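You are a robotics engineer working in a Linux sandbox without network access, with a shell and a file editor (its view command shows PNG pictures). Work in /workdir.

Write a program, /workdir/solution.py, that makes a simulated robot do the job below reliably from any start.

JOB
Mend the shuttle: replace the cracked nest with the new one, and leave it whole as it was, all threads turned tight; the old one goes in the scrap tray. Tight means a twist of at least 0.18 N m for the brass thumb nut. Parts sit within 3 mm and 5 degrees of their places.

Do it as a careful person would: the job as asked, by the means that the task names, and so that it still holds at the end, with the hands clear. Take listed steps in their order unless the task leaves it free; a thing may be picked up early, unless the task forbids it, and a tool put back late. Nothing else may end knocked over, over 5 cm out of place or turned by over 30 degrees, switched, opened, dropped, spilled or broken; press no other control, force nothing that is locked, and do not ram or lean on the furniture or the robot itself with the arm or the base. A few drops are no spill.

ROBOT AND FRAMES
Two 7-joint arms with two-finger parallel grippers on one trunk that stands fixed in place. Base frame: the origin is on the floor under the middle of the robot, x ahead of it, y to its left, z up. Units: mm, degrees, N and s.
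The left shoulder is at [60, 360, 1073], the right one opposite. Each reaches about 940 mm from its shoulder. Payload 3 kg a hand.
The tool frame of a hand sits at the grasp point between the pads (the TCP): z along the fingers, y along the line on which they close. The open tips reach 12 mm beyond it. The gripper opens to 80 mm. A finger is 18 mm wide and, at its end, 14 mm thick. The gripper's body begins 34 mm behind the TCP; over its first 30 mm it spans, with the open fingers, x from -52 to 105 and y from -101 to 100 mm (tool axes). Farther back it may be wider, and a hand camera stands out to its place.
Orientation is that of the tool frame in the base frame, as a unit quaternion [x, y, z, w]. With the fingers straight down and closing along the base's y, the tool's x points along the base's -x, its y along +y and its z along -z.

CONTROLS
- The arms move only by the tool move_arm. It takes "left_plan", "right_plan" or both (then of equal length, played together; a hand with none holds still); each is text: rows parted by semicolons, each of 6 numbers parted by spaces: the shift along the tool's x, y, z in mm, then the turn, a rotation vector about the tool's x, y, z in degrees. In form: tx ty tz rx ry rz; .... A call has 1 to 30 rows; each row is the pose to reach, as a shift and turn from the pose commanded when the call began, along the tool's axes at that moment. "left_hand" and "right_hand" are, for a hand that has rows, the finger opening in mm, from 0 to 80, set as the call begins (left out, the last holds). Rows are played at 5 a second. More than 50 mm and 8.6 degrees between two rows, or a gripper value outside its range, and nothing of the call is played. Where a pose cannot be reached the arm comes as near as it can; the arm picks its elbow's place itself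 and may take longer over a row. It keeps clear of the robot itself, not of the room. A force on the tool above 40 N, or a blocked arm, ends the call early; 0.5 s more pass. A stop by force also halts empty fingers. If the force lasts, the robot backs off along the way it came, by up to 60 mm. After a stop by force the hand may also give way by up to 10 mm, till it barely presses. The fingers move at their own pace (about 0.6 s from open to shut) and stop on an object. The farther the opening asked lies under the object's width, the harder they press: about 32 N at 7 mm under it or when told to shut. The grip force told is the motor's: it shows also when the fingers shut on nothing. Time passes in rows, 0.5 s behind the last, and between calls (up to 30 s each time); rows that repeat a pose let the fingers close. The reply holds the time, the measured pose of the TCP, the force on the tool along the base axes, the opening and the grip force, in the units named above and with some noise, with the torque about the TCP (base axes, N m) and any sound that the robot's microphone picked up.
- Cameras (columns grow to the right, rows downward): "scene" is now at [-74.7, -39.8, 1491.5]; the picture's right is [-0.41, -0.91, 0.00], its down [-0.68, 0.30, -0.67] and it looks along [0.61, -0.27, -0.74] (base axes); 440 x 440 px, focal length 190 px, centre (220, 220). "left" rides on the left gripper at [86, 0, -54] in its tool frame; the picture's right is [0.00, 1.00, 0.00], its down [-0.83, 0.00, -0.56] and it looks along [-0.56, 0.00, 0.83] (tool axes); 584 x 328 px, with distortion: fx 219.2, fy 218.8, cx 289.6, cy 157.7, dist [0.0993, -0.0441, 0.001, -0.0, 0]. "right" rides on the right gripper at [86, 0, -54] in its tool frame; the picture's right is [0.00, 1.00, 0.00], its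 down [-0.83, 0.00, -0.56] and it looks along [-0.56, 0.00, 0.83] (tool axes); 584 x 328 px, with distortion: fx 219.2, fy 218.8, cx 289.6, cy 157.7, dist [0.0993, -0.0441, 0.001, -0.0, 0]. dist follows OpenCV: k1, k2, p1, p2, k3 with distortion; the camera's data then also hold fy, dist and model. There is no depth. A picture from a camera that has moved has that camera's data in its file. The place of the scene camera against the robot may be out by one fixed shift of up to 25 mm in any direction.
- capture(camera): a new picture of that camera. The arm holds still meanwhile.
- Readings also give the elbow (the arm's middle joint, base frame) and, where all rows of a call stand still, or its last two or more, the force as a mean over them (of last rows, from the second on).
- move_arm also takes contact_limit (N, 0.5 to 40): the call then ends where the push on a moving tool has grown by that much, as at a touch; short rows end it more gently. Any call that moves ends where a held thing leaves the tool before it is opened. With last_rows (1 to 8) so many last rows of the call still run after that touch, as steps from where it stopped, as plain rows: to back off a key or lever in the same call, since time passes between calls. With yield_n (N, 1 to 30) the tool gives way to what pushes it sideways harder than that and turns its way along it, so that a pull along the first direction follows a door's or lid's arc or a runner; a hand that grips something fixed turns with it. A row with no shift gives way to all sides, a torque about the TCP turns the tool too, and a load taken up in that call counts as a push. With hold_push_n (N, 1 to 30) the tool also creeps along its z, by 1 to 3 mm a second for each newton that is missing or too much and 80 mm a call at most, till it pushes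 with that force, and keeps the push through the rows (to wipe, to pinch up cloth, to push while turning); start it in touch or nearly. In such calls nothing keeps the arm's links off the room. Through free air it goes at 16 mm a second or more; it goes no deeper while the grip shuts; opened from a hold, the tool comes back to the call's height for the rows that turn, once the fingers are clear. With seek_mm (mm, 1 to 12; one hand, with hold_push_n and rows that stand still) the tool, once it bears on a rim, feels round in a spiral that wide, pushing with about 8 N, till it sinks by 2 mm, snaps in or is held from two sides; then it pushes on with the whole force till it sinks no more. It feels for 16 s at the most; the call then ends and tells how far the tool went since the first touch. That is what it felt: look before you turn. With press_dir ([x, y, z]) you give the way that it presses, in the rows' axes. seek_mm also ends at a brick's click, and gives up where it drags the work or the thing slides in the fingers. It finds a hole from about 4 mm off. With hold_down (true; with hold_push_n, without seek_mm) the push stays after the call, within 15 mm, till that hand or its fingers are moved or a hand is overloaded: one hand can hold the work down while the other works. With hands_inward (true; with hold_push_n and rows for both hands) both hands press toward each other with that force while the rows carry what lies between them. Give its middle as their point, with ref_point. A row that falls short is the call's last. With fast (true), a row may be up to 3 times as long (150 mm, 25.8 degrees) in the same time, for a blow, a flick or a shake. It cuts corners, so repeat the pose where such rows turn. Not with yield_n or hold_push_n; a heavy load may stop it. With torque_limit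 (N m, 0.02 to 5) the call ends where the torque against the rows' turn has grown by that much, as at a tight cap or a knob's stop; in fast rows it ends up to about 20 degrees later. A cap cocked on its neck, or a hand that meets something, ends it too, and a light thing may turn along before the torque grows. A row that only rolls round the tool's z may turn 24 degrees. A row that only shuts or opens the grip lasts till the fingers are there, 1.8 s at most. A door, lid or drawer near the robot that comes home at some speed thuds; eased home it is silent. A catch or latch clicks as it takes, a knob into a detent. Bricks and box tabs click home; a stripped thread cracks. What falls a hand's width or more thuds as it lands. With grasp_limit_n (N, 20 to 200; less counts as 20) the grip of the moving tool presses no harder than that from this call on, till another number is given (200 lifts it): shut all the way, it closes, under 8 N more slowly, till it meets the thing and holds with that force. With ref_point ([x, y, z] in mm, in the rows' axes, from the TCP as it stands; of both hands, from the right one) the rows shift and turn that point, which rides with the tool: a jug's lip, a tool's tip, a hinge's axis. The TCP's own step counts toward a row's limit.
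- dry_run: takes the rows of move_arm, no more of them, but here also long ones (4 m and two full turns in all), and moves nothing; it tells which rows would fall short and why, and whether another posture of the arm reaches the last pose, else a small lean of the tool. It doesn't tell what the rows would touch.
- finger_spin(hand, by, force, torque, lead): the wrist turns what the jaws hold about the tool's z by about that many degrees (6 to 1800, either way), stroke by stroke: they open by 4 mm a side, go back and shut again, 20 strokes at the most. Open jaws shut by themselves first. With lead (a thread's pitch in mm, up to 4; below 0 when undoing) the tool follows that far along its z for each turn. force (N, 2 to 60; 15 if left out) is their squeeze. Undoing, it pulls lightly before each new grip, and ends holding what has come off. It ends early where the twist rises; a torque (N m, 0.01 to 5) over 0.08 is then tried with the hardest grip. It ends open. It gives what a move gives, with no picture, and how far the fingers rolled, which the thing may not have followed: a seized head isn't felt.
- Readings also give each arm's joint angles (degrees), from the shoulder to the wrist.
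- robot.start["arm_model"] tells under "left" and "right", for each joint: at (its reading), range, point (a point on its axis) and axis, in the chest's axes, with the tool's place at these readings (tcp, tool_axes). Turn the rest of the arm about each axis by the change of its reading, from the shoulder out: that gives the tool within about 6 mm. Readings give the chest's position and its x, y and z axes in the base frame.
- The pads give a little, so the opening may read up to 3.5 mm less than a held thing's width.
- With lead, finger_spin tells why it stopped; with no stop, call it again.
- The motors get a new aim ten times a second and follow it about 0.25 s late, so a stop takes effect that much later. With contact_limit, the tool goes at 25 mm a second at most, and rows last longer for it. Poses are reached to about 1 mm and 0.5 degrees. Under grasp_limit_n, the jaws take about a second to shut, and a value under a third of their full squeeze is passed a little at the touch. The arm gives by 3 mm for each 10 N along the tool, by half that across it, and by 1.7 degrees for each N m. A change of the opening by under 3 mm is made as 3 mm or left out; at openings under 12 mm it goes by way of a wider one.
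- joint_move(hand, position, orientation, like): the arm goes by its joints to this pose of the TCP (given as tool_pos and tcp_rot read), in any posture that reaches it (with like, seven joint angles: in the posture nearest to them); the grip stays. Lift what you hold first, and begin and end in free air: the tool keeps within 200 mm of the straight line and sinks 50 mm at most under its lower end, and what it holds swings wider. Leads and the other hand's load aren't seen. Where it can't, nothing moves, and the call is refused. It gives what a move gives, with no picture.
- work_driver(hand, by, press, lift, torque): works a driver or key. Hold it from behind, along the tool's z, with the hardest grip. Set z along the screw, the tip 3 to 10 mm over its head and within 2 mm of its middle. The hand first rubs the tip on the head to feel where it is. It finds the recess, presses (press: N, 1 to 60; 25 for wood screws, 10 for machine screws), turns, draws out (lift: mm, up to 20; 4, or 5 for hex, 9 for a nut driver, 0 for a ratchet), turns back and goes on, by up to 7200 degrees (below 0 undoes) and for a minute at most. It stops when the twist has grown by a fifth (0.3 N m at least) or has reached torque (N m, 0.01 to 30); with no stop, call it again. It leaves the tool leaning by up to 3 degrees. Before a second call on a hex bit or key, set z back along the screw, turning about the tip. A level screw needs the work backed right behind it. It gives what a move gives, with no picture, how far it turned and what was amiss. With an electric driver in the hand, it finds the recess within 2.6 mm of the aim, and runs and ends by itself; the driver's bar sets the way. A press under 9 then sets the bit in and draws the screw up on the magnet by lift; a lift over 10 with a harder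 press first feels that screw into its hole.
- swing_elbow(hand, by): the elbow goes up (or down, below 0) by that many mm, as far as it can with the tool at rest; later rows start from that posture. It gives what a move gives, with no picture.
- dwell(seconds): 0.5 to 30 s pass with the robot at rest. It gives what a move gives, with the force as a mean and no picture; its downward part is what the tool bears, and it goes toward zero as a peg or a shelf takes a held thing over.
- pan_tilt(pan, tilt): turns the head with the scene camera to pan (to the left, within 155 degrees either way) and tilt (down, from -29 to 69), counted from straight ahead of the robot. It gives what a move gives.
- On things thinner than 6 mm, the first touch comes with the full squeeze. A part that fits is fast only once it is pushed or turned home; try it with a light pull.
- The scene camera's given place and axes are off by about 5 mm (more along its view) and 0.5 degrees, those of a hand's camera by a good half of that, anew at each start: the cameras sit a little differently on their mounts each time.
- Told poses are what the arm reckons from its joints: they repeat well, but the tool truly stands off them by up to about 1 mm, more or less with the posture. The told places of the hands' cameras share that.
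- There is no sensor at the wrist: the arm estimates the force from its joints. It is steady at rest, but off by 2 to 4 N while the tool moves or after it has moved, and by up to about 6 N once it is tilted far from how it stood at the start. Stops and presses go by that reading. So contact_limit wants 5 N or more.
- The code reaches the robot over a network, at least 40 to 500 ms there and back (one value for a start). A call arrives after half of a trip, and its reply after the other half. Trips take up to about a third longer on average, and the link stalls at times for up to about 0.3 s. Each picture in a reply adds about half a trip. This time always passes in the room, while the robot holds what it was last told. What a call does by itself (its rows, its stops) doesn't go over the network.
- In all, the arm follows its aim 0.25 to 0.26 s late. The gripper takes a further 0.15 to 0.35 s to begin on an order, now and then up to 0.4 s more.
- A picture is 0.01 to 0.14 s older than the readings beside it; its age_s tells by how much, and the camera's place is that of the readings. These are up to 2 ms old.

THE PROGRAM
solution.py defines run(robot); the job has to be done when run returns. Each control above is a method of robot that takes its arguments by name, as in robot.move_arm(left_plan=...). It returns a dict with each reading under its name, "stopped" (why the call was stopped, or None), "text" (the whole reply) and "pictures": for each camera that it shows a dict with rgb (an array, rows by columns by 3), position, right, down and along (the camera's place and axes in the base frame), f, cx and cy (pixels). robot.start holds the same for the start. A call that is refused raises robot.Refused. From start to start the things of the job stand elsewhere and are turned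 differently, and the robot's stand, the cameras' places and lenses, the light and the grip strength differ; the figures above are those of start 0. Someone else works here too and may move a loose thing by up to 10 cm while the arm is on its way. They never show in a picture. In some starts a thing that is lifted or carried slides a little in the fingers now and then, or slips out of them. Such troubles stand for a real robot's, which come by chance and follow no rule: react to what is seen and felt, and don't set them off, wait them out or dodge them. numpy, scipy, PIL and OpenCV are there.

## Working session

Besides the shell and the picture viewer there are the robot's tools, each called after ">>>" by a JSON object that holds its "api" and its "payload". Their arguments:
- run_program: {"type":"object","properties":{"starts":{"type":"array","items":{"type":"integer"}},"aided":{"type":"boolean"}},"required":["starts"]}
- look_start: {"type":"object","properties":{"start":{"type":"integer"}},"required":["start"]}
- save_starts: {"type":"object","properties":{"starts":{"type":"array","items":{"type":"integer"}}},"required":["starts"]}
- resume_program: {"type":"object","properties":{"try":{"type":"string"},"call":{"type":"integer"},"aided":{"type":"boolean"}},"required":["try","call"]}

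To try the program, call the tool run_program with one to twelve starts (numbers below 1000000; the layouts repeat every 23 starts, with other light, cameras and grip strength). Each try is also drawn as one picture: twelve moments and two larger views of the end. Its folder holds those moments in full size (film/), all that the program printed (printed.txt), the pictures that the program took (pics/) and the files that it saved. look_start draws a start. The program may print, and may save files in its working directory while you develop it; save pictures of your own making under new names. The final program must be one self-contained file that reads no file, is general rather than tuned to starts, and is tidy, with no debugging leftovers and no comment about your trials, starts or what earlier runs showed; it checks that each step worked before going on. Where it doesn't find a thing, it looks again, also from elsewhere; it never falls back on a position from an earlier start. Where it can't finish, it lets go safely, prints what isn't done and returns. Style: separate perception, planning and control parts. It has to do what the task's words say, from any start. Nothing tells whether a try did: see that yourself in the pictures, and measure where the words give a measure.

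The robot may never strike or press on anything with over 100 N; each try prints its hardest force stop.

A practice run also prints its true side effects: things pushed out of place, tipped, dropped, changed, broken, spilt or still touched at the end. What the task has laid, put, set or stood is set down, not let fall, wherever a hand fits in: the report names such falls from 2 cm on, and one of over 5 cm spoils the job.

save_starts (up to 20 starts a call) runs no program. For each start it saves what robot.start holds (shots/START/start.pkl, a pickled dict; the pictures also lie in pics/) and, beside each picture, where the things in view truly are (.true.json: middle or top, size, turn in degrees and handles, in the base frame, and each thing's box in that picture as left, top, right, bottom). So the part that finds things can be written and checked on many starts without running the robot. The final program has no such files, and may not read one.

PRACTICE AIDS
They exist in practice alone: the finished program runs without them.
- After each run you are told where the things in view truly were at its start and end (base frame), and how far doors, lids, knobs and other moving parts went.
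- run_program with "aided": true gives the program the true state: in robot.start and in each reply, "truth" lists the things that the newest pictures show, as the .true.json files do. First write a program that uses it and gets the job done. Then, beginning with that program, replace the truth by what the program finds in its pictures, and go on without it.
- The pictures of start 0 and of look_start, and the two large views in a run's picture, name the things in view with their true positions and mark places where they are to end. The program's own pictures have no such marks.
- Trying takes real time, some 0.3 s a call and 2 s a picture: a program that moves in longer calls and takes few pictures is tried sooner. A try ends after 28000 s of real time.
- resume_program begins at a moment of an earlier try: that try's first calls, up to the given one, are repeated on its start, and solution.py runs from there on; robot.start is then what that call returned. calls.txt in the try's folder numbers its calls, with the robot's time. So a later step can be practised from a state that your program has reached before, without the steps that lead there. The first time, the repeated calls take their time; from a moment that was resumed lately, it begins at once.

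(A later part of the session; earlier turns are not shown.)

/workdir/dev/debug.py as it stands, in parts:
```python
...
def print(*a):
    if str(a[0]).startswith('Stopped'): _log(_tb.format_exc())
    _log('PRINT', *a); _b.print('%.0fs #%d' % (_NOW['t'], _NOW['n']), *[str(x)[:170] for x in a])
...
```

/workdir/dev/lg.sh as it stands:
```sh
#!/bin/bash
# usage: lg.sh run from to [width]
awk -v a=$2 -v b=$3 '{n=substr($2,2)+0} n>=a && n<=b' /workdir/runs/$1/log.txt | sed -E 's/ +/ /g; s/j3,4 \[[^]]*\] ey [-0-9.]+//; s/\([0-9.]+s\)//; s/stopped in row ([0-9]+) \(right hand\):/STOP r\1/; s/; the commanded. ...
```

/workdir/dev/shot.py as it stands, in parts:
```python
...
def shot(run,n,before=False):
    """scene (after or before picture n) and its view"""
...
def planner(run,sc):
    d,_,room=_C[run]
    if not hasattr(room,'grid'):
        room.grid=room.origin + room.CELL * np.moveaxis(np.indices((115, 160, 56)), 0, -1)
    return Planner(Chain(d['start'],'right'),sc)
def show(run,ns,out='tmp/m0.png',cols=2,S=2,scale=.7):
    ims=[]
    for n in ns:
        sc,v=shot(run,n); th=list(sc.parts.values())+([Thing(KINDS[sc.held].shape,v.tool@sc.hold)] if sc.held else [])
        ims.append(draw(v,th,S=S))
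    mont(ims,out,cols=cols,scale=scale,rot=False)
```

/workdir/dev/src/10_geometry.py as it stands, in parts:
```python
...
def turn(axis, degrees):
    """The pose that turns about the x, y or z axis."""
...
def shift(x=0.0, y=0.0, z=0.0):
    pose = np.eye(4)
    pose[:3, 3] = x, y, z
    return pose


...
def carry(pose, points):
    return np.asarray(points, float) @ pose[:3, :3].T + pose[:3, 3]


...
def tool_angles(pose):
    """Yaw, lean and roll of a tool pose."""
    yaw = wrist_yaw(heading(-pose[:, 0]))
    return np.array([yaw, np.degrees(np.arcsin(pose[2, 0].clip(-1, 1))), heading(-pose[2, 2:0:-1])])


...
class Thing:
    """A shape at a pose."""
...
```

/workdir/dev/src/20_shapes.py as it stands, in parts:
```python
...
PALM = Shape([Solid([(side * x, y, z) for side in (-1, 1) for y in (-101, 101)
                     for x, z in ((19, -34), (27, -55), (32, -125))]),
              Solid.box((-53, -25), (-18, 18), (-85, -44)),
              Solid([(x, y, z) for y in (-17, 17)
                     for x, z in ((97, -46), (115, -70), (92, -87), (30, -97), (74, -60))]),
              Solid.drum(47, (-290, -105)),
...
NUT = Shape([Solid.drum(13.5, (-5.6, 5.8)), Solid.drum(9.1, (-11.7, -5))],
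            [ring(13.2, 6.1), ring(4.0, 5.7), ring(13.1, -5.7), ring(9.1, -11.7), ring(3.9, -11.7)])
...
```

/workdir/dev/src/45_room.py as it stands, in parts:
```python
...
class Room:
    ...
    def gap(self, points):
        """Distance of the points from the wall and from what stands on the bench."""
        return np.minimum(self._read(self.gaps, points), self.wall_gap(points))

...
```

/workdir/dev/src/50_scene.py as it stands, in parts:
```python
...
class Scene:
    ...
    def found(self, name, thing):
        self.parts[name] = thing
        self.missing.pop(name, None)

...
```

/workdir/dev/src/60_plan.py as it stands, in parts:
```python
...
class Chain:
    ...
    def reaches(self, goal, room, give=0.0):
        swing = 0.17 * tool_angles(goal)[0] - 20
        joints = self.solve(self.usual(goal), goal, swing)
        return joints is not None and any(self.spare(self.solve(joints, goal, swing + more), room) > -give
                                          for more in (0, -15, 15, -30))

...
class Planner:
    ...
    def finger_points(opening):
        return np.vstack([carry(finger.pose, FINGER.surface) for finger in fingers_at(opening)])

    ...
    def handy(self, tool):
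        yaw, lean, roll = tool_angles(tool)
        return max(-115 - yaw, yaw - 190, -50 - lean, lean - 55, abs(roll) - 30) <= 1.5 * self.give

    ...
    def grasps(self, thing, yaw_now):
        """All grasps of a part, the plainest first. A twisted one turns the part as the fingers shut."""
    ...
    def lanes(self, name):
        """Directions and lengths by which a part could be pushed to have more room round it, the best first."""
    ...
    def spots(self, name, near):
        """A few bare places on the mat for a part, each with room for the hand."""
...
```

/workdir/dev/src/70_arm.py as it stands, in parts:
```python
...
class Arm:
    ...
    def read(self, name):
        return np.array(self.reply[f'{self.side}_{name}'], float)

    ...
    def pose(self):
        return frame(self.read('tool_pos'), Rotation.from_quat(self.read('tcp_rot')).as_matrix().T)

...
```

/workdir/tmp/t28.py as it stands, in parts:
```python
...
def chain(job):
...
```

```bash
cd /workdir && dev/lg.sh 032_start109 60 330 200 | head -150; tail -20 runs/032_start109/printed.txt
```

```text
 122.0 #60 . in_hand 0.92 [ 0.7 -0.1 4.7] axis [ -0. 0. -57.3] 
 122.0 #60 . observe shuttle 0.86 [ 769.6 -244.4 720. ] h90.0 t0.0 
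 122.0 #60 SET_ASIDE
 122.0 #60 SET_DOWN
 124.2 #61 joint -> [ 769.2 -282.6 796.9] [120.3 0. -0. ] w 26.6 g 36.9 F [1.1, -0.1, -1.6] Tz -0.02  
 126.2 #62 m7 -> [ 655.6 -275. 784.7] [120.3 0. -0. ] w 26.6 g 37.4 F [3.2, 0.2, -0.7] Tz -0.01  
 126.2 #63 . in_hand 0.93 [ 0.5 -0.1 4.8] axis [ -0.1 -0.1 -57.3] 
 126.2 #63 . observe 
 128.1 #64 m1 -> [ 655.7 -274.9 784.6] [120.3 0. -0. ] w 26.6 g 36.9 F [3.3, 0.2, -0.4] Tz 0.02  
 131.7 #65 m16 contact_limit=6 -> [ 656.1 -274.7 736.9] [120.3 0. 0.2] w 26.6 g 37.0 F [0.8, 0.2, 0.9] Tz -0.09  STOP r7 the force on the tool changed by as much as was asked
 131.7 #65 . touch_down -0.0 
 133.0 #66 m1 hand=38.6 -> [ 656.1 -274.7 736.9] [120.3 0. 0.2] w 38.5 g 0.0 F [0.8, 0.1, 1.1] Tz -0.1  
 135.8 #67 m2 contact_limit=15 -> [ 655.6 -274.4 791.5] [120.3 0. 0.2] w 38.5 g 0.2 F [1.8, 0.6, -1.1] Tz -0.06  
 135.8 #68 . observe orange 0.96, brass 0.85 
 135.8 #68 UNSCREW second nut
 141.2 #69 m20 hand=44.0 -> [ 737.6 -226.6 805.2] [-37.2 0.3 0.1] w 43.6 g 0.0 F [0.1, 0.3, 0.6] Tz -0.04  
 143.6 #70 m9 -> [ 769.5 -206.1 811.7] [-100. -0. 0.3] w 43.6 g 0.0 F [-0.5, -0.9, -0.6] Tz -0.04  
 143.6 #71 . observe shuttle 0.79 [ 770.1 -244.4 720.9] h90.1 t0.0, green 0.93, brass 0.93 
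 143.6 #71 . gauge second nut 0.0 
 145.0 #72 m1 -> [ 770.3 -206.2 811.7] [-99.8 -0.1 0.2] w 43.6 g 0.0 F [1.8, -1.5, 0.1] Tz -0.09  
 145.9 #73 m1 -> [ 769.4 -206.6 812.3] [-99.8 0. -0.3] w 43.6 g 0.0 F [2.8, -1.0, -1.2] Tz -0.05  
 146.7 #74 m1 -> [ 769.4 -206.4 812.4] [-99.8 0. -0.3] w 43.6 g 0.0 F [2.8, -1.3, -1.3] Tz -0.04  
 147.6 #75 m1 -> [ 770.6 -206.5 812.4] [-100.4 -0.1 0.2] w 43.6 g 0.1 F [2.3, -0.2, -0.3] Tz -0.03  
 149.9 #76 m1 contact_limit=8 -> [ 769.6 -206.5 772. ] [-100.4 -0. 0.2] w 43.6 g 0.1 F [1.7, 0.4, 0.9] Tz -0.16  
 151.4 #77 m2 hand=0.0 -> [ 770.5 -205.5 771.7] [-100.1 -0.1 -0.1] w 26.7 g 36.8 F [1.7, -0.8, 1.4] Tz -0.16  
 154.1 #78 m10 -> [ 770.4 -208.3 772.4] [120.3 0.1 0.1] w 26.7 g 37.0 F [3.5, -3.9, -0.1] Tz -0.02  
 157.6 #79 m11 hand=39.0 -> [ 769.8 -205.8 772.8] [-100.2 0.3 -0.2] w 38.7 g 0.0 F [2.4, 0.7, 0.0] Tz -0.07  
 159.2 #80 m2 hand=0.0 -> [ 770.2 -206. 773.4] [-100. 0.3 -0.2] w 26.8 g 37.1 F [4.0, 0.0, 0.8] Tz -0.1  
 161.8 #81 m10 -> [ 770.6 -207.8 774.3] [120.2 0.2 0.1] w 26.8 g 37.0 F [5.0, -2.7, -1.3] Tz 0.0  
 165.9 #82 m11 hand=39.0 -> [ 769.7 -206.6 773.6] [-100.6 -0.1 0.1] w 38.9 g 0.0 F [1.3, -1.6, 0.6] Tz -0.13  
 167.0 #83 m2 hand=0.0 -> [ 770.1 -206.4 773.5] [-99.7 -0.2 -0. ] w 26.8 g 36.8 F [4.4, 0.2, 1.0] Tz -0.18  
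 169.7 #84 m10 -> [ 770.5 -207.7 774.5] [120.8 0.2 -0. ] w 26.8 g 37.1 F [5.4, -6.0, 0.3] Tz -0.13  
 173.8 #85 m11 hand=39.0 -> [ 769.9 -206. 774.5] [-100.1 0.2 0.1] w 38.9 g 0.1 F [0.5, 0.1, 0.2] Tz -0.06  
 174.9 #86 m2 hand=0.0 -> [ 770.1 -206.3 774.5] [-100.1 0.2 0.1] w 27.0 g 37.1 F [1.6, -0.9, 0.3] Tz -0.09  
 177.6 #87 m10 -> [ 770.4 -207.7 775.2] [120.3 0.1 -0.1] w 27.0 g 36.8 F [3.6, -2.8, 0.3] Tz -0.05  
 181.7 #88 m11 hand=39.0 -> [ 769.6 -206.4 774.9] [-100.6 0.2 0. ] w 39.0 g 0.1 F [0.9, -1.3, -0.5] Tz 0.0  
 182.8 #89 m2 hand=0.0 -> [ 770.1 -206.6 775.4] [-100. 0.2 0.1] w 26.8 g 36.5 F [3.2, 0.0, -0.7] Tz -0.04  
 185.4 #90 m10 -> [ 770.3 -207.2 776.3] [120.2 0. -0. ] w 26.8 g 37.4 F [0.7, -4.2, 0.6] Tz -0.12  
 188.7 #91 m11 hand=39.0 -> [ 769.8 -206.9 776.3] [-100.6 0.1 0.1] w 38.9 g 0.1 F [1.1, -1.8, -0.4] Tz -0.01  
 189.8 #92 m2 hand=0.0 -> [ 770.1 -206.7 776.4] [-99.7 0.2 0. ] w 26.7 g 37.0 F [2.4, -0.9, 0.0] Tz -0.07  
 192.4 #93 m10 -> [ 770.2 -207.3 777. ] [120.5 0.3 -0.1] w 26.7 g 37.0 F [0.8, -2.0, -1.0] Tz -0.24  
 195.7 #94 m11 hand=39.0 -> [ 770.6 -207.1 777.9] [-100.7 0.1 0.1] w 38.7 g 0.1 F [2.5, 1.0, -1.5] Tz 0.05  
 197.3 #95 m2 hand=0.0 -> [ 770.1 -206.8 776.2] [-99.8 0.2 0. ] w 26.6 g 37.0 F [3.3, -0.1, 0.8] Tz -0.04  
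 200.1 #96 m10 -> [ 770.3 -207.3 777.1] [120.7 0.3 0. ] w 26.6 g 37.3 F [2.6, -3.2, -0.9] Tz -0.04  
 201.4 #97 m8 contact_limit=6 -> [ 770.3 -207.3 777.1] [120.9 0.2 -0. ] w 26.6 g 36.8 F [1.3, -1.6, -0.9] Tz 0.0  STOP r3 the force on the tool changed by as much as was asked
 202.2 #98 m1 -> [ 770.3 -207.3 777.1] [120.4 0.2 0.1] w 26.6 g 37.0 F [3.9, 0.2, -0.8] Tz 0.0  
 205.5 #99 m11 hand=39.0 -> [ 769.9 -206.8 777.4] [-100.7 -0.2 -0.4] w 38.5 g 0.1 F [2.2, 0.0, -0.5] Tz -0.09  
 206.5 #100 m2 hand=0.0 -> [ 770.2 -206.6 777.7] [-100.1 -0.2 -0. ] w 26.6 g 37.3 F [1.1, -0.6, -0.7] Tz -0.08  
 209.3 #101 m10 -> [ 770. -207.2 778.5] [120.4 0.2 -0. ] w 26.6 g 37.0 F [1.7, -2.0, -0.2] Tz -0.03  
 210.8 #102 m8 contact_limit=6 -> [ 770. -207.2 778.5] [120.6 0.2 -0.1] w 26.6 g 36.8 F [1.4, -0.1, -0.1] Tz 0.01  STOP r4 the force on the tool changed by as much as was asked
 211.6 #103 m1 -> [ 770. -207.2 778.5] [120. 0.3 0. ] w 26.6 g 37.0 F [5.2, 1.3, 0.3] Tz 0.02  
 215.3 #104 m11 hand=39.0 -> [ 769.6 -207.1 778.3] [-100.7 0.2 0. ] w 38.5 g 0.1 F [-0.4, -0.6, -1.1] Tz -0.1  
 216.4 #105 m2 hand=0.0 -> [ 769.9 -206.8 778.3] [-100. 0.2 0. ] w 26.6 g 37.1 F [2.2, 1.0, 0.9] Tz -0.09  
 219.1 #106 m10 -> [ 770.2 -206.6 779.5] [120.3 0. -0.3] w 26.6 g 37.5 F [1.5, -1.2, -0.8] Tz -0.11  
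 221.3 #107 m8 contact_limit=6 -> [ 770.1 -206.9 787. ] [120.1 -0.1 -0.3] w 26.6 g 37.2 F [0.7, -0.2, -2.3] Tz -0.07  
 222.4 #108 m1 contact_limit=15 -> [ 770.2 -206.8 796.7] [120.1 -0.1 -0.3] w 26.6 g 36.7 F [1.4, -0.2, -3.4] Tz -0.17  
 222.4 #109 . in_hand 0.93 [ 0.4 -0.1 3.8] axis [ 0.1 -0. -57.3] 
 222.4 #109 . observe shuttle 0.82 [ 769.8 -245.1 720. ] h90.0 t0.0, brass 0.96 
 222.4 #109 SET_ASIDE
 222.4 #109 SET_DOWN
 225.6 #110 m8 -> [ 637.2 -184.6 784.4] [150. 0.1 0. ] w 26.6 g 37.0 F [0.7, 1.8, -1.4] Tz -0.12  
 225.6 #111 . in_hand 0.86 [ 0.4 -0.1 3.9] axis [ 0.1 -0. -57.3] 
 225.6 #111 . observe orange 0.88, brass 0.87  
 227.4 #112 m1 -> [ 637.3 -184.7 784.1] [150. 0.1 0. ] w 26.6 g 36.7 F [0.7, 1.8, -1.3] Tz -0.11  
 231.0 #113 m16 contact_limit=6 -> [ 637.7 -185.5 736.3] [150. 0.1 0. ] w 26.6 g 37.1 F [-0.8, 1.7, 2.0] Tz -0.12  STOP r7 the force on the tool changed by as much as was asked
 231.0 #113 . touch_down 0.3 
 232.2 #114 m1 hand=38.6 -> [ 637.7 -185.5 736.3] [150. 0.1 0. ] w 38.5 g 0.0 F [-0.6, 1.7, 2.3] Tz -0.13  
 235.1 #115 m2 contact_limit=15 -> [ 637.2 -185.6 791.2] [150. 0.1 0. ] w 38.5 g 0.1 F [0.6, -0.4, -2.3] Tz -0.13  
 235.1 #116 . observe orange 0.94, brass 0.87, brass 0.92 
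 235.1 #116 SCRAP old nest
 235.1 #116 PICK_UP old nest
 235.1 #116 . grasp old nest [ 769.8 -245.1 747. ] [90. -0. -0.] off [0. 0. 3.] op 57 
 238.2 #117 m9 hand=57.0 -> [ 769.4 -244.3 801.7] [90.2 0. -0. ] w 56.5 g 0.0 F [0.1, 0.5, 0.0] Tz -0.13  
 238.2 #118 . observe shuttle 0.85 [ 770.1 -244.7 719.8] h90.1 t0.0, brass 0.88, brass 0.97 
 238.2 #118 . grasp old nest [ 770.1 -244.7 746.8] [90.1 -0. -0. ] off [0. 0. 3.] op 57 
 239.6 #119 m1 hand=57.0 -> [ 770.4 -244.7 802.1] [90.2 -0.1 0.1] w 56.5 g 0.0 F [-0.8, 0.8, -0.8] Tz -0.12  
 242.5 #120 m2 contact_limit=8 -> [ 769.7 -244.6 746.8] [90.2 0.1 0.1] w 56.5 g 0.0 F [1.1, -0.5, 0.5] Tz -0.01  
 242.5 #121 . observe shuttle 0.73 [ 770.4 -244.4 719.9] h90.0 t0.0, brass 0.95, brass 0.93 
 244.9 #122 m2 hand=0.0 -> [ 769.6 -244.7 747. ] [90.2 0. 0.2] w 39.8 g 37.2 F [0.9, 0.6, 0.4] Tz -0.01  
 247.8 #123 m2 contact_limit=15 -> [ 770. -244.6 801.5] [90.1 0.1 0.1] w 39.8 g 37.0 F [1.2, 0.4, -4.5] Tz 0.0  
 247.8 #124 . in_hand 0.91 [-0.1 -0.1 3.2] axis [ 0.4 -0.1 -57.3] 
 247.8 #124 . observe shuttle 0.85 [ 769.9 -244.6 719.9] h90.0 t0.0, brass 0.87, brass 0.95 
 247.8 #124 SET_DOWN
 249.9 #125 m1 -> [ 769.8 -244.6 818.5] [90.2 0.2 -0. ] w 39.8 g 37.1 F [1.6, -0.5, -1.5] Tz -0.03  
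 253.6 #126 m15 -> [678.4 -36.7 788.2] [20.6 0.4 0.1] w 39.8 g 36.9 F [0.5, 0.2, -0.8] Tz -0.08  
 253.6 #127 . in_hand 0.92 [ 0.1 -0.1 3.3] axis [ 0.1 -0. -57.3] 
 253.6 #127 . observe orange 0.94 
 255.4 #128 m1 -> [677.1 -36.5 787.8] [21.4 0.4 -0.2] w 39.8 g 37.2 F [1.6, -0.1, -1.3] Tz -0.14  
 259.2 #129 m16 contact_limit=6 -> [677.6 -37.4 739. ] [21.4 0. 0.1] w 39.8 g 37.1 F [1.2, 0.8, 1.3] Tz -0.08  STOP r8 the force on the tool changed by as much as was asked
 259.2 #129 . touch_down -0.5 
 260.3 #130 m1 hand=51.8 -> [677.5 -37.4 739. ] [21.4 0. 0.1] w 51.8 g 0.0 F [1.2, 0.6, 1.2] Tz -0.08  
 263.2 #131 m2 contact_limit=15 -> [677.4 -37.6 794.2] [21.4 0. 0.1] w 51.8 g 0.0 F [0.7, -1.3, -2.6] Tz -0.04  
 263.2 #132 . observe orange 0.96, olive 0.93 
 263.2 #132 FIT new nest
 263.2 #132 PICK_UP new nest
 263.2 #132 . grasp new nest [ 893.5 -353.4 738.2] [ 24. -20. -0.] off [-9.2 0. 9.7] op 72 
 267.2 #133 m1 -> [677.2 -38.1 804.3] [21.4 0.1 0.1] w 51.8 g 0.1 F [-0.5, -0.7, -0.6] Tz -0.06  
 270.3 #134 m12 hand=72.0 -> [ 894.1 -353.2 793.2] [ 24.2 -19.8 0.1] w 71.8 g 0.0 F [2.0, 0.6, -1.3] Tz -0.03  
 270.3 #135 . observe green 0.92 
 270.3 #135 . grasp new nest [ 893.1 -352.6 747.2] [ 37.8 -20. -0. ] off [-6.1 0. 18.2] op 63 
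 274.6 #136 m2 hand=63.0 -> [ 893.3 -352.7 802.1] [ 37.8 -20. 0. ] w 62.8 g 0.0 F [2.4, 0.9, -0.1] Tz -0.05  
 277.5 #137 m2 contact_limit=8 -> [ 893. -351.7 747.1] [ 37.8 -20. 0. ] w 62.8 g 0.0 F [2.6, 0.5, 1.6] Tz 0.11  
 277.5 #138 . observe green 0.90 
 279.8 #139 m2 hand=0.0 -> [ 893.1 -352.1 747.5] [ 37.8 -20.2 -0.2] w 39.8 g 37.1 F [3.9, -0.9, 1.2] Tz 0.12  
 282.7 #140 m2 contact_limit=15 -> [ 892.9 -352. 802.1] [ 37.7 -20.2 -0.3] w 39.8 g 37.2 F [1.7, -0.3, -2.3] Tz 0.01  
 282.7 #141 . in_hand 0.90 [-9.1 0.2 19.3] axis [-19. -0. -54.1] 
 282.7 #141 . observe 
 284.8 #142 m1 -> [ 892.9 -352. 807.7] [ 37.7 -20.2 -0.3] w 39.8 g 37.0 F [0.4, 0.5, -2.7] Tz 0.02  
 286.1 #143 joint -> [ 892.7 -351.9 807.8] [ 37.7 -20.1 -0.4] w 39.8 g 37.3 F [1.5, 0.2, -0.6] Tz -0.07  
 288.6 #144 m9 -> [ 769.7 -259.6 817.5] [ 88.8 -19.4 -0. ] w 39.8 g 37.3 F [2.3, -0.2, 0.0] Tz 0.18  
 288.6 #145 . in_hand 0.91 [-9.1 0.3 19.1] axis [-19.2 -0.1 -54. ] 
 288.6 #145 . observe shuttle 0.87 [ 770. -244.6 720. ] h90.1 t0.0, orange 0.89, brass 0.87, brass 0.97 
 291.1 #146 m4 -> [ 770.4 -260. 800.3] [ 88.8 -19.4 -0. ] w 39.8 g 36.8 F [2.6, -0.1, -2.7] Tz 0.17  
 291.1 #147 . in_hand 0.90 [-9.1 0.3 19.1] axis [-19.1 -0.3 -54. ] 
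 291.1 #147 . observe shuttle 0.81 [ 769.8 -244.5 719.9] h90.0 t0.0, orange 0.96, brass 0.88, brass 0.97  
 293.1 #148 m1 -> [ 769.2 -260. 798.3] [ 89. -19.3 0.6] w 39.8 g 37.0 F [1.6, 0.1, -2.7] Tz 0.09  
 294.0 #149 m1 -> [ 769.2 -259.8 797.9] [ 89. -19.3 0.4] w 39.8 g 37.7 F [1.5, 0.3, -2.6] Tz 0.1  
 294.8 #150 m1 -> [ 769.7 -258.6 797.7] [ 89. -19.9 0.5] w 39.8 g 36.9 F [0.5, 0.2, -2.6] Tz 0.11  
 295.7 #151 m1 -> [ 769.4 -259.6 798.2] [ 89. -19.9 0.5] w 39.8 g 36.9 F [0.9, 0.6, -1.3] Tz 0.14  
 299.2 #152 m16 contact_limit=6 -> [ 770.3 -259.5 759.2] [ 88.9 -19.5 0.1] w 39.8 g 37.4 F [1.6, 0.8, -0.9] Tz 0.14  STOP r8 the force on the tool changed by as much as was asked
 299.2 #152 . touch_down 0.3 
 300.4 #153 m1 hand=51.8 -> [ 770.3 -259.6 759.1] [ 88.9 -19.5 0.1] w 51.8 g 0.0 F [1.7, -0.2, -0.3] Tz 0.23  
 303.3 #154 m2 contact_limit=15 -> [ 770.2 -259.1 814.2] [ 88.9 -19.5 0.2] w 51.8 g 0.0 F [2.4, 1.0, -2.6] Tz 0.1  
 303.3 #155 . observe shuttle 0.70 [ 770.2 -244.4 719.7] h90.1 t0.0, orange 0.92, brass 0.86, brass 0.97  
 303.3 #155 . gauge new nest 0.2 
 303.3 #155 START_THREAD first nut
 303.3 #155 PICK_UP first nut
 303.3 #155 . grasp first nut [ 656.8 -275. 735.1] [90. -0. 0.] off [0. 0. 3.] op 44 
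 305.5 #156 m4 hand=44.0 -> [ 656.7 -274.4 789.9] [89.8 0. -0.2] w 43.8 g 0.2 F [1.4, -0.7, -0.6] Tz -0.11  
 305.5 #157 . observe brass 0.86, brass 0.97  
 305.5 #157 . grasp first nut [ 656.3 -274.8 735.1] [90. -0. 0.] off [0. 0. 3.] op 44 
 306.8 #158 m1 hand=44.0 -> [ 656.7 -274.6 789.8] [89.8 0. -0.3] w 43.8 g 0.1 F [1.4, 0.1, -0.2] Tz -0.11  
 309.7 #159 m2 contact_limit=8 -> [ 655.8 -274.6 735.7] [89.8 0.1 0.2] w 43.8 g 0.0 F [0.5, 0.9, 1.8] Tz 0.04  
 309.7 #160 . observe brass 0.93, brass 0.95  
 311.5 #161 m2 hand=0.0 -> [ 655.8 -274.6 735.3] [89.8 0.1 0.2] w 27.0 g 37.2 F [0.5, 0.3, 1.3] Tz 0.09  
 314.4 #162 m2 contact_limit=15 -> [ 656.1 -274.7 790.4] [89.8 0.1 0.2] w 27.0 g 36.9 F [1.1, -0.4, -3.2] Tz -0.07  
 314.4 #163 . in_hand 0.93 [ 0.6 -0.1 3.3] axis [ 0.3 0.1 -57.3] 
 314.4 #163 . observe  
 317.2 #164 m7 -> [ 769.3 -281.9 789.3] [120.1 0.3 -0.5] w 0.0 g 25.7 F [-2.1, 0.6, -0.4] Tz -0.09  STOP r7 the held thing left the tool
 317.2 #164 PRINT Trouble: the first nut slipped out of the fingers
 317.2 #164 BACK_OFF
 318.3 #165 m1 hand=12.0 -> [ 769.3 -281.9 789.6] [120.1 0.3 -0.5] w 12.0 g 0.0 F [-0.4, -0.7, -0.7] Tz -0.11  
 319.4 #166 m1 contact_limit=15 -> [ 769.6 -281.8 800.3] [120.1 0.3 -0.5] w 12.0 g 0.1 F [0.8, 1.3, -1.4] Tz -0.06  
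 319.4 #166 HUNT first nut
 320.3 #167 m1 -> [ 769.6 -281.9 804.7] [120.1 0.3 -0.5] w 12.0 g 0.2 F [-1.0, -0.2, -2.0] Tz -0.1  
 324.4 #168 m17 hand=80.0 -> [ 717.1 -281.8 870.9] [-0.1 0. -0.1] w 80.0 g 0.0 F [1.2, 0.4, -0.1] Tz -0.03  
 324.4 #169 . anywhere olive 0.00 None 
 324.4 #169 . anywhere brass 0.82 [ 708.1 -280.4 734.6] h-93.4 t54.0 
 324.4 #169 . anywhere brass 0.82 [ 708.1 -280.4 734.6] h-93.4 t54.0 
 324.4 #169 . observe orange 1.00, olive 0.38, brass 0.78 
317s #164 Trouble: the first nut slipped out of the fingers
476s #254 Trouble: the first nut cannot be taken the right way
540s #292 Trouble: the first nut slipped out of the fingers
559s #303 Trouble: there seems to be no room to grasp the first nut
589s #311 Trouble: there seems to be no room to grasp the first nut
739s #378 Trouble: there seems to be no room to grasp the first nut
768s #386 Trouble: there seems to be no room to grasp the first nut
806s #395 Not done: the first nut is not tight on the new nest
```

```bash
cd /workdir && dev/lg.sh 032_start109 169 315 200 | grep -v '^ [0-9.]* #[0-9]* m[0-9]' | head -190
```

```text
 324.4 #169 . anywhere olive 0.00 None 
 324.4 #169 . anywhere brass 0.82 [ 708.1 -280.4 734.6] h-93.4 t54.0 
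 324.4 #169 . anywhere brass 0.82 [ 708.1 -280.4 734.6] h-93.4 t54.0 
 324.4 #169 . observe orange 1.00, olive 0.38, brass 0.78 
 324.4 #169 . anywhere brass 0.82 [ 708.1 -280.4 734.6] h-93.4 t54.0 
 324.4 #169 . anywhere brass 0.82 [ 708.5 -280.2 733.1] h-89.9 t52.0 
 324.4 #169 EXAMINE first nut
 330.9 #171 . anywhere brass 0.81 [ 709.5 -279.4 734.6] h-81.5 t54.0 
 330.9 #171 . observe brass 0.81 
 334.4 #173 . anywhere brass 0.68 [ 707.8 -280.7 733.9] h-63.1 t90.0 
 334.4 #173 . observe orange 0.89, brass 0.95  
 339.6 #175 . anywhere brass 0.73 [ 708.2 -280.3 733.9] h-174.5 t90.0 
 339.6 #175 . observe  
 339.6 #175 . anywhere brass 0.64 [ 708.3 -280.4 734.6] h-97.4 t54.0 
 339.6 #175 . anywhere brass 0.71 [ 706.2 -281.5 738.5] h-115.4 t48.7 
 339.6 #175 . identify first nut [ 706.2 -281.5 738.5] h-115.4 t48.7 
 339.6 #175 START_THREAD first nut
 339.6 #175 PICK_UP first nut
 339.6 #175 . grasp None 
 339.6 #175 . grasp first nut [ 706.2 -281.5 747.5] [-18.6 -0. 0. ] off [0. 0. 9.] op 44 
 349.6 #177 . observe brass 0.81  ERR first nut [ 2.4 -2.3 1.5] 
 349.6 #177 . grasp None 
 349.6 #177 . grasp first nut [ 706.3 -281.6 747.5] [-17.9 -0. -0. ] off [0. 0. 9.] op 44 
 353.9 #180 . anywhere brass 0.69 [ 711.4 -282.4 732.1] h-120.0 t0.0 
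 353.9 #180 . observe brass 0.74  ERR first nut [ 2.4 -2.2 1.5] 
 359.6 #183 . in_hand 0.75 [-5. -0.1 18.5] axis [ 28.1 -0.1 -49.9] 
 359.6 #183 . observe  ERR first nut [ 9.4 -3.3 -8.8] 
 359.6 #183 SET_ASIDE
 359.6 #183 SET_DOWN
 361.9 #185 . in_hand 0.78 [-3.5 0. 16.7] axis [ 11.4 -0. -56.2] 
 361.9 #185 . observe brass 0.81  ERR first nut [ 2.9 -0.6 -10.6] 
 364.1 #187 . in_hand 0.74 [-3.4 0.1 16.5] axis [ 11.2 -0. -56.2] 
 364.1 #187 . observe brass 0.84  ERR first nut [ 5.4 -1.4 -8.3] 
 370.0 #189 . touch_down -4.4 
 374.1 #192 . anywhere brass 0.86 [ 651.4 -273.8 726.2] h90.0 t180.0 
 374.1 #192 . observe brass 0.61, brass 0.83  ERR first nut [ 5.1 -2. 0.1] 
 374.1 #192 PICK_UP first nut
 374.1 #192 . grasp first nut [ 656.1 -275. 735.1] [-15. -0. -0.] off [0. 0. 3.] op 44 
 376.6 #194 . anywhere brass 0.86 [ 651.1 -273.6 726.2] h-90.0 t180.0 
 376.6 #194 . observe brass 0.61, brass 0.88  ERR first nut [ 5.1 -2. 0.1] 
 376.6 #194 . grasp first nut [ 656.1 -275. 735.1] [-15. -0. -0.] off [0. 0. 3.] op 44 
 381.6 #197 . anywhere brass 0.88 [ 651.2 -273.6 726.2] h-152.0 t180.0 
 381.6 #197 . observe brass 0.54, brass 0.91  ERR first nut [ 5.1 -2. 0.1] 
 387.1 #200 . in_hand 0.66 [ 9.6 -0.1 3.4] axis [ 4.7 0.1 -57.1] 
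 387.1 #200 . observe brass 0.87  ERR first nut [-3.8 0.5 -0.6] 
 387.1 #200 SET_ASIDE
 387.1 #200 SET_DOWN
 389.1 #202 . in_hand 0.68 [ 9.1 -0.2 3.9] axis [ 7.3 -0. -56.8] 
 389.1 #202 . observe brass 0.85  ERR first nut [-2.9 0. -1.3] 
 394.1 #204 . touch_down 0.6 
 398.2 #207 . anywhere brass 0.86 [ 661.2 -276.4 726.2] h120.0 t180.0 
 398.2 #207 . observe brass 0.60, brass 0.84  ERR first nut [-4.9 1. 0.1] 
 398.2 #207 PICK_UP first nut
 398.2 #207 . grasp first nut [ 656.1 -275. 735.1] [-15. -0. 0.] off [0. 0. 3.] op 44 
 400.3 #209 . anywhere brass 0.87 [ 661. -276. 726.2] h90.0 t180.0 
 400.3 #209 . observe brass 0.68, brass 0.88  ERR first nut [-4.2 0.8 0.1] 
 400.3 #209 . grasp first nut [ 656.8 -275.2 735.1] [-15. -0. 0.] off [0. 0. 3.] op 44 
 405.1 #212 . anywhere brass 0.89 [ 661.2 -276. 726.2] h-66.0 t180.0 
 405.1 #212 . observe brass 0.60, brass 0.92  ERR first nut [-4.2 0.8 0.1] 
 410.7 #215 . in_hand 0.71 [-0.9 -0.4 4.7] axis [ 9.3 -0.2 -56.5] 
 410.7 #215 . observe brass 0.90  ERR first nut [-2.4 0.7 -1.5] 
 410.7 #215 SET_ASIDE
 410.7 #215 SET_DOWN
 413.2 #217 . in_hand 0.72 [ 5.6 -0.2 -2.4] axis [-11.4 0.1 -56.1] 
 413.2 #217 . observe brass 0.85  ERR first nut [-8.7 2.6 6.5] 
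 416.5 #219 . in_hand 0.75 [ 6.1 -0.2 -2.7] axis [-11.8 0.1 -56.1] 
 416.5 #219 . observe brass 0.91  ERR first nut [-11.8 2.4 3.2] 
 421.1 #221 . touch_down 5.3 
 425.3 #224 . anywhere brass 0.88 [ 668.3 -277.7 726.2] h-164.0 t180.0 
 425.3 #224 . observe brass 0.69, brass 0.91  ERR first nut [-4.5 0.5 0.1] 
 425.3 #224 PICK_UP first nut
 425.3 #224 . grasp first nut [ 663.5 -276.5 735.1] [-15. -0. -0.] off [0. 0. 3.] op 44 
 428.1 #226 . anywhere brass 0.87 [ 668.1 -277.6 726.2] h-120.0 t180.0 
 428.1 #226 . observe brass 0.69, brass 0.87  ERR first nut [-4.1 0.2 0.1] 
 428.1 #226 . grasp first nut [ 663.9 -276.8 735.1] [-15. -0. -0.] off [0. 0. 3.] op 44 
 433.3 #229 . anywhere brass 0.90 [ 668. -277.6 726.2] h82.0 t180.0 
 433.3 #229 . observe brass 0.56, brass 0.92  ERR first nut [-4.1 0.2 0.1] 
 439.1 #232 . in_hand 0.72 [ 6.5 -0.1 -2.6] axis [-12.6 0.1 -55.9] 
 439.1 #232 . observe brass 0.87  ERR first nut [-11. 2.5 5.8] 
 439.1 #232 SET_ASIDE
 439.1 #232 SET_DOWN
 441.6 #234 . in_hand 0.74 [ 6.4 -0.2 -2.6] axis [-12.1 0.1 -56. ] 
 441.6 #234 . observe brass 0.93  ERR first nut [-11.8 3.2 2.9] 
 446.2 #236 . touch_down 5.8 
 450.3 #239 . anywhere brass 0.90 [ 666.1 -277.7 726.2] h-60.0 t180.0 
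 450.3 #239 . observe brass 0.68, brass 0.90  ERR first nut [-4.4 0.6 0.1] 
 450.3 #239 PICK_UP first nut
 450.3 #239 . grasp first nut [ 661.6 -276.4 735.1] [-15. -0. 0.] off [0. 0. 3.] op 44 
 453.0 #241 . anywhere brass 0.88 [ 666.6 -277.6 726.2] h150.0 t180.0 
 453.0 #241 . observe brass 0.68, brass 0.86  ERR first nut [-3.6 0.2 0.1] 
 453.0 #241 . grasp first nut [ 662.4 -276.8 735.1] [-15. -0. 0.] off [0. 0. 3.] op 44 
 458.0 #244 . anywhere brass 0.90 [ 666.4 -277.4 726.2] h170.0 t180.0 
 458.0 #244 . observe brass 0.59, brass 0.91  ERR first nut [-3.6 0.2 0.1] 
 464.1 #247 . in_hand 0.71 [ 6.8 -0.2 -2.2] axis [-12.9 -0.1 -55.8] 
 464.1 #247 . observe brass 0.87  ERR first nut [-10.3 2.7 5.3] 
 464.1 #247 SET_ASIDE
 464.1 #247 SET_DOWN
 466.9 #249 . in_hand 0.71 [ 7.1 -0.2 -2.5] axis [-12.5 -0. -55.9] 
 466.9 #249 . observe brass 0.93  ERR first nut [-12.1 3.1 3. ] 
 472.4 #251 . touch_down 3.1 
 476.5 #254 . anywhere brass 0.88 [ 668.7 -278.3 726.2] h98.0 t180.0 
 476.5 #254 . observe brass 0.69, brass 0.91  ERR first nut [-4.2 1. 0.1] 
 476.5 #254 PRINT Trouble: the first nut cannot be taken the right way
 476.5 #254 BACK_OFF
 478.8 #255 START_THREAD first nut
 478.8 #255 PICK_UP first nut
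 478.8 #255 . grasp first nut [ 663.8 -277. 735.1] [-15. -0. 0.] off [0. 0. 3.] op 44 
 480.2 #257 . anywhere brass 0.87 [ 668.4 -278.3 726.2] h-90.0 t180.0 
 480.2 #257 . observe brass 0.67, brass 0.86  ERR first nut [-3.9 0.6 0.1] 
 480.2 #257 . grasp first nut [ 664.1 -277.4 735.1] [-15. -0. 0.] off [0. 0. 3.] op 44 
 484.9 #260 . anywhere brass 0.89 [ 668.5 -278. 726.2] h-50.0 t180.0 
 484.9 #260 . observe brass 0.62, brass 0.90  ERR first nut [-3.9 0.6 0.1] 
 490.6 #263 . in_hand 0.68 [ 5.2 -0.1 -2. ] axis [-10.3 0. -56.4] 
 490.6 #263 . observe brass 0.87  ERR first nut [-10. 2.6 4.7] 
 490.6 #263 SET_ASIDE
 490.6 #263 SET_DOWN
 493.3 #265 . in_hand 0.73 [ 5.9 -0.2 -2.6] axis [-12.3 0. -56. ] 
 493.3 #265 . observe brass 0.92  ERR first nut [-11.7 3.6 3.3] 
 498.2 #267 . touch_down 5.1 
 502.3 #270 . anywhere brass 0.89 [ 667.8 -278.7 726.2] h-134.0 t180.0 
 502.3 #270 . observe brass 0.69, brass 0.91  ERR first nut [-4.1 0.7 0.1] 
 502.3 #270 PICK_UP first nut
 502.3 #270 . grasp first nut [ 662.9 -277.3 735.1] [-15. -0. -0.] off [0. 0. 3.] op 44 
 505.0 #272 . anywhere brass 0.87 [ 667.3 -278.5 726.2] h-90.0 t180.0 
 505.0 #272 . observe brass 0.70, brass 0.87  ERR first nut [-3.8 0.4 0.1] 
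 505.0 #272 . grasp first nut [ 663.2 -277.6 735.1] [-15. -0. -0.] off [0. 0. 3.] op 44 
 510.0 #275 . anywhere brass 0.91 [ 667.2 -278.6 726.2] h-68.0 t180.0 
 510.0 #275 . observe brass 0.59, brass 0.91  ERR first nut [-3.8 0.4 0.1] 
 515.7 #278 . in_hand 0.71 [ 6.8 -0.1 -2.4] axis [-12.6 -0. -55.9] 
 515.7 #278 . observe brass 0.85  ERR first nut [-11.2 3.1 5.9] 
 515.7 #278 SET_ASIDE
 515.7 #278 SET_DOWN
 518.3 #280 . in_hand 0.73 [ 6.3 -0.1 -2.1] axis [-12.3 0. -56. ] 
 518.3 #280 . observe brass 0.92  ERR first nut [-11.1 2.9 3. ] 
 523.4 #282 . touch_down 4.1 
 527.3 #285 . anywhere brass 0.88 [ 667.5 -278.7 726.2] h174.0 t180.0 
 527.3 #285 . observe brass 0.68, brass 0.90  ERR first nut [-4.5 1.5 0.1] 
 527.3 #285 PICK_UP first nut
 527.3 #285 . grasp first nut [ 662.5 -277.5 735.1] [-15. -0. -0.] off [0. 0. 3.] op 44 
 529.9 #287 . anywhere brass 0.87 [ 666.9 -278.8 726.2] h90.0 t180.0 
 529.9 #287 . observe brass 0.70, brass 0.85  ERR first nut [-4.2 1.1 0.1] 
 529.9 #287 . grasp first nut [ 662.8 -277.9 735.1] [-15. -0. -0.] off [0. 0. 3.] op 44 
 534.9 #290 . anywhere brass 0.90 [ 667. -278.8 726.2] h-136.0 t180.0 
 534.9 #290 . observe brass 0.58, brass 0.92  ERR first nut [-4.2 1.1 0.1] 
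 540.4 #292 PRINT Trouble: the first nut slipped out of the fingers
 540.4 #292 BACK_OFF
 542.9 #294 HUNT first nut
 545.6 #297 . anywhere brass 0.92 [ 702. -181.7 726.2] h-134.0 t180.0 
 545.6 #297 . observe orange 0.99, olive 0.93, brass 0.98  
 545.6 #297 . anywhere brass 0.92 [ 702. -181.7 726.2] h-134.0 t180.0 
 545.6 #297 . anywhere brass 0.92 [ 701.3 -182.1 726.6] h120.0 t178.8 
 545.6 #297 EXAMINE first nut
 550.5 #299 . anywhere brass 0.90 [ 701.6 -181.9 726.2] h-90.0 t180.0 
 550.5 #299 . observe orange 0.97, olive 0.92, brass 0.88  
 554.4 #301 . anywhere brass 0.90 [ 701.2 -181.6 726.2] h-150.0 t180.0 
 554.4 #301 . observe orange 0.88, olive 0.82, brass 0.85  
 559.1 #303 . anywhere brass 0.89 [ 701.3 -182.3 726.2] h150.0 t180.0 
 559.1 #303 . observe brass 0.91  
 559.1 #303 . anywhere brass 0.90 [ 701.1 -181.9 726.2] h-30.0 t180.0 
 559.1 #303 . identify first nut [ 701.1 -181.9 726.2] h-30.0 t180.0 
 559.1 #303 START_THREAD first nut
 559.1 #303 PICK_UP first nut
 559.1 #303 . grasp None 
 559.1 #303 . grasp None 
 559.1 #303 . grasp None 
 559.1 #303 . grasp None 
 559.1 #303 PUSH_FREE first nut
 559.1 #303 PRINT Trouble: there seems to be no room to grasp the first nut
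 559.1 #303 BACK_OFF
 559.1 #303 HUNT first nut
 575.9 #305 . anywhere brass 0.90 [ 701.6 -182. 726.2] h90.0 t180.0 
 575.9 #305 . observe orange 0.91, olive 0.96, brass 0.89 
 575.9 #305 . anywhere brass 0.90 [ 701.6 -182. 726.2] h90.0 t180.0 
 575.9 #305 . anywhere brass 0.91 [ 701.2 -182. 726.6] h90.0 t179.5 
 575.9 #305 EXAMINE first nut
 579.8 #307 . anywhere brass 0.91 [ 701.7 -181.6 726.2] h-120.0 t180.0 
 579.8 #307 . observe orange 0.96, olive 0.92, brass 0.85 
 583.4 #309 . anywhere olive 0.43 [708.2 -27.2 744.4] h74.1 t90.0 
 583.4 #309 . anywhere brass 0.90 [ 701.5 -181.4 726.2] h-120.0 t180.0 
 583.4 #309 . observe orange 0.94, olive 0.77, brass 0.85  
 589.2 #311 . anywhere brass 0.89 [ 701.3 -182. 726.2] h-152.0 t180.0 
 589.2 #311 . observe brass 0.91  
 589.2 #311 . anywhere brass 0.90 [ 701.3 -181.6 726.2] h-60.0 t180.0 
 589.2 #311 . identify first nut [ 701.3 -181.6 726.2] h-60.0 t180.0 
 589.2 #311 START_THREAD first nut
 589.2 #311 PICK_UP first nut
 589.2 #311 . grasp None 
 589.2 #311 . grasp None 
 589.2 #311 . grasp None 
 589.2 #311 . grasp None 
```

```bash
cd /workdir && cat > tmp/t40.py <<'EOF'
exec(open('/workdir/dev/shot.py').read())
run='032_start109'
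show(run,[297,311,171,173],cols=2,S=2,scale=.7)
sc,v=shot(run,311)
pl=planner(run,sc)
name='first nut'
thing=sc.parts[name]
print(thing.pose.round(2))
near=v.tool
print('spots',pl.spots(name,near[:3,3]))
import collections
cnt=collections.Counter()
for g in pl.grasps(thing,0):
    h=pl.handy(g.tool)
    if not h: cnt['unhandy']+=1; continue
    pts=[carry(g.tool,b) for b in (PALM.corners,pl.finger_points(g.opening),PALM.surface)]
    gaps=[pl.gap(p) for p in pts]; rg=[sc.room.gap(p).min() for p in pts]
    if gaps[0]<g.margin or gaps[2]<g.margin: cnt['palm']+=1; continue
    if gaps[1]<pl.FINGER_MARGIN: cnt['finger']+=1; continue
    if min(rg)<g.margin: cnt['room']+=1; continue
    if not pl.chain.reaches(g.tool,sc.room): cnt['reach']+=1; continue
    cnt['ok']+=1
    if cnt['ok']<8: print('ok',g.tool[:3,3].round(1),tool_angles(g.tool).round(),g.opening,g.margin,np.round(gaps,1))
print(cnt)
print(pl.lanes(name))
EOF
python tmp/t40.py
```

```text
Traceback (most recent call last):
  File "/workdir/tmp/t40.py", line 7, in <module>
    thing=sc.parts[name]
          ~~~~~~~~^^^^^^
KeyError: 'first nut'
```

View /workdir/tmp/m0.png

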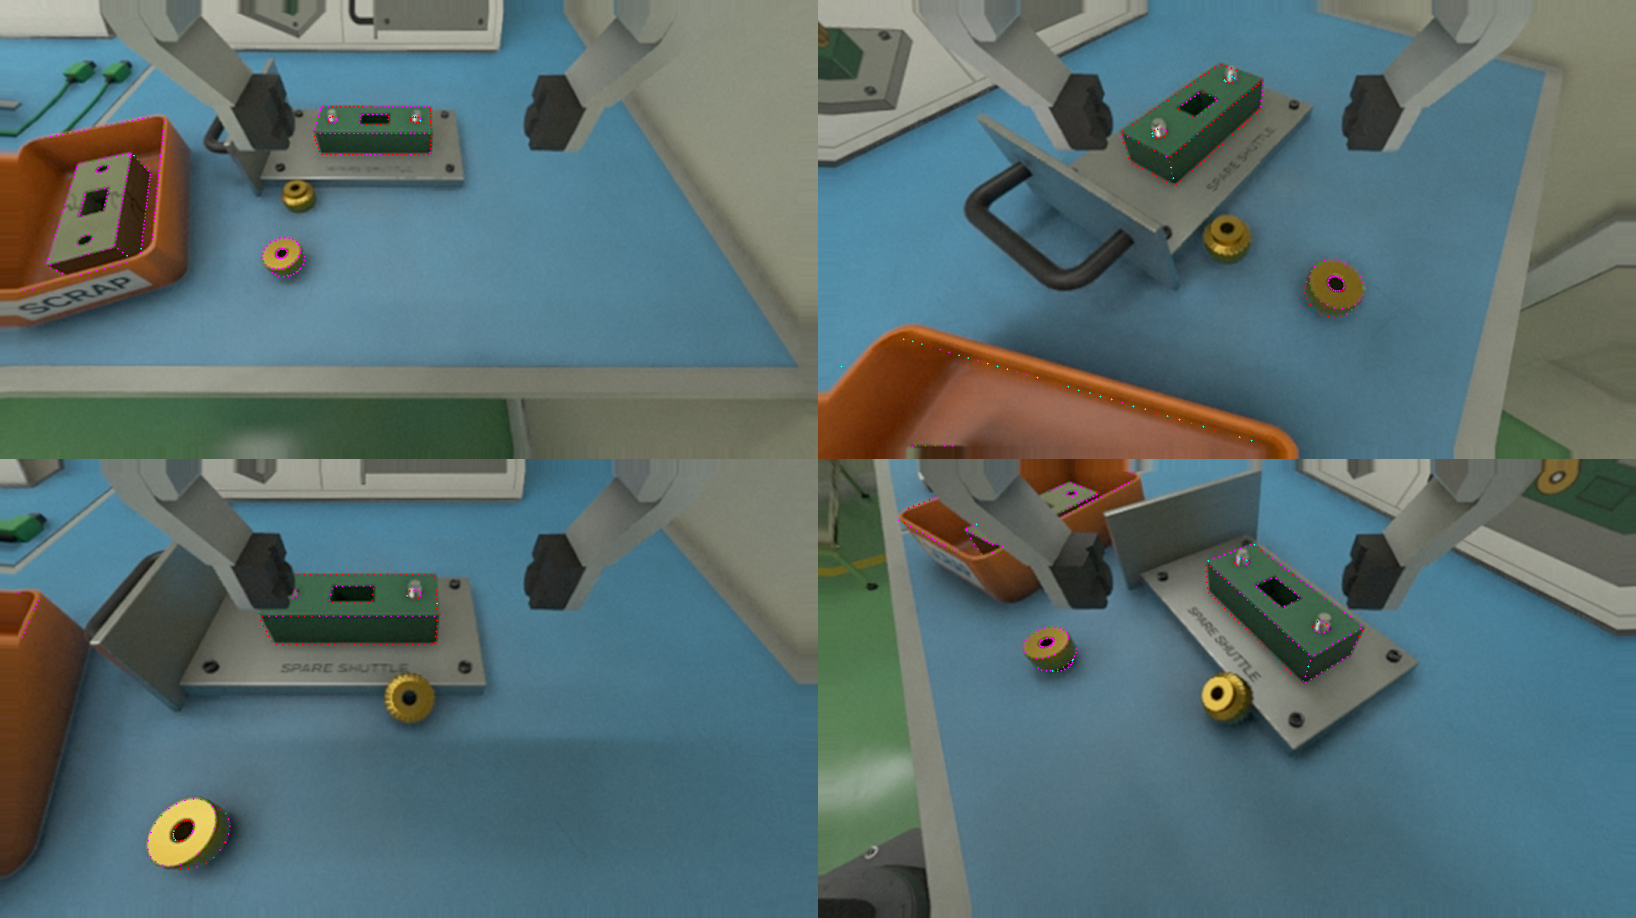

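```bash
cd /workdir && cat > tmp/t40.py <<'EOF'
exec(open('/workdir/dev/shot.py').read())
run='032_start109'
sc,v=shot(run,311)
pl=planner(run,sc)
name='first nut'
sc.found(name,Thing(NUT,shift(701.3,-181.6,726.2)@turn('x',180)))
thing=sc.parts[name]
print(thing.pose.round(2))
near=v.tool
print('spots',pl.spots(name,near[:3,3]))
import collections
cnt=collections.Counter()
for g in pl.grasps(thing,0):
    h=pl.handy(g.tool)
    if not h: cnt['unhandy']+=1; continue
    pts=[carry(g.tool,b) for b in (PALM.corners,pl.finger_points(g.opening),PALM.surface)]
    gaps=[pl.gap(p) for p in pts]; rg=[sc.room.gap(p).min() for p in pts]
    if gaps[1]<pl.FINGER_MARGIN: cnt['finger']+=1; continue
    if gaps[0]<g.margin or gaps[2]<g.margin: 
        cnt['palm']+=1
        if min(gaps[0],gaps[2])>-3: print('palm',g.tool[:3,3].round(1),tool_angles(g.tool).round(),g.opening,g.margin,np.round(gaps,1))
        continue
    if min(rg)<g.margin: cnt['room']+=1; continue
    if not pl.chain.reaches(g.tool,sc.room): cnt['reach']+=1; continue
    cnt['ok']+=1
    if cnt['ok']<8: print('ok',g.tool[:3,3].round(1),tool_angles(g.tool).round(),g.opening,g.margin,np.round(gaps,1))
print(cnt)
print(pl.lanes(name))
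EOF
python tmp/t40.py
```

```text
[[   1.     0.     0.   701.3]
 [   0.    -1.    -0.  -181.6]
 [   0.     0.    -1.   726.2]
 [   0.     0.     0.     1. ]]
spots [array([ 656.07, -275.05,  720.37]), array([ 620.07, -257.05,  720.37]), array([ 638.07, -311.05,  720.37]), array([ 656.07, -347.05,  720.37]), array([ 674.07, -239.05,  720.37])]
palm [ 701.3 -181.6  737.7] [  0. -30.   0.] 37 5.0 [8.7 2.4 1.6]
palm [ 701.3 -181.6  737.7] [180.  30.  -0.] 37 5.0 [10.   2.4  1.3]
palm [ 701.3 -181.6  737.7] [180.  40.  -0.] 37 5.0 [ 1.6  2.4 -1.3]
Counter({'finger': 2194, 'unhandy': 440, 'palm': 6})
[(np.float64(240.0), 40), (np.float64(240.0), 50), (np.float64(240.0), 60), (np.float64(240.0), 70), (np.float64(210.0), 20), (np.float64(240.0), 80), (np.float64(240.0), 30), (np.float64(120.0), 60), (np.float64(240.0), 90), (np.float64(240.0), 100), (np.float64(210.0), 100), (np.float64(180.0), 20), (np.float64(210.0), 110), (np.float64(240.0), 110), (np.float64(240.0), 120), (np.float64(240.0), 20), (np.float64(120.0), 50), (np.float64(240.0), 130), (np.float64(150.0), 30), (np.float64(210.0), 120), (np.float64(150.0), 80), (np.float64(210.0), 90), (np.float64(150.0), 120), (np.float64(150.0), 130), (np.float64(210.0), 130)]
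```

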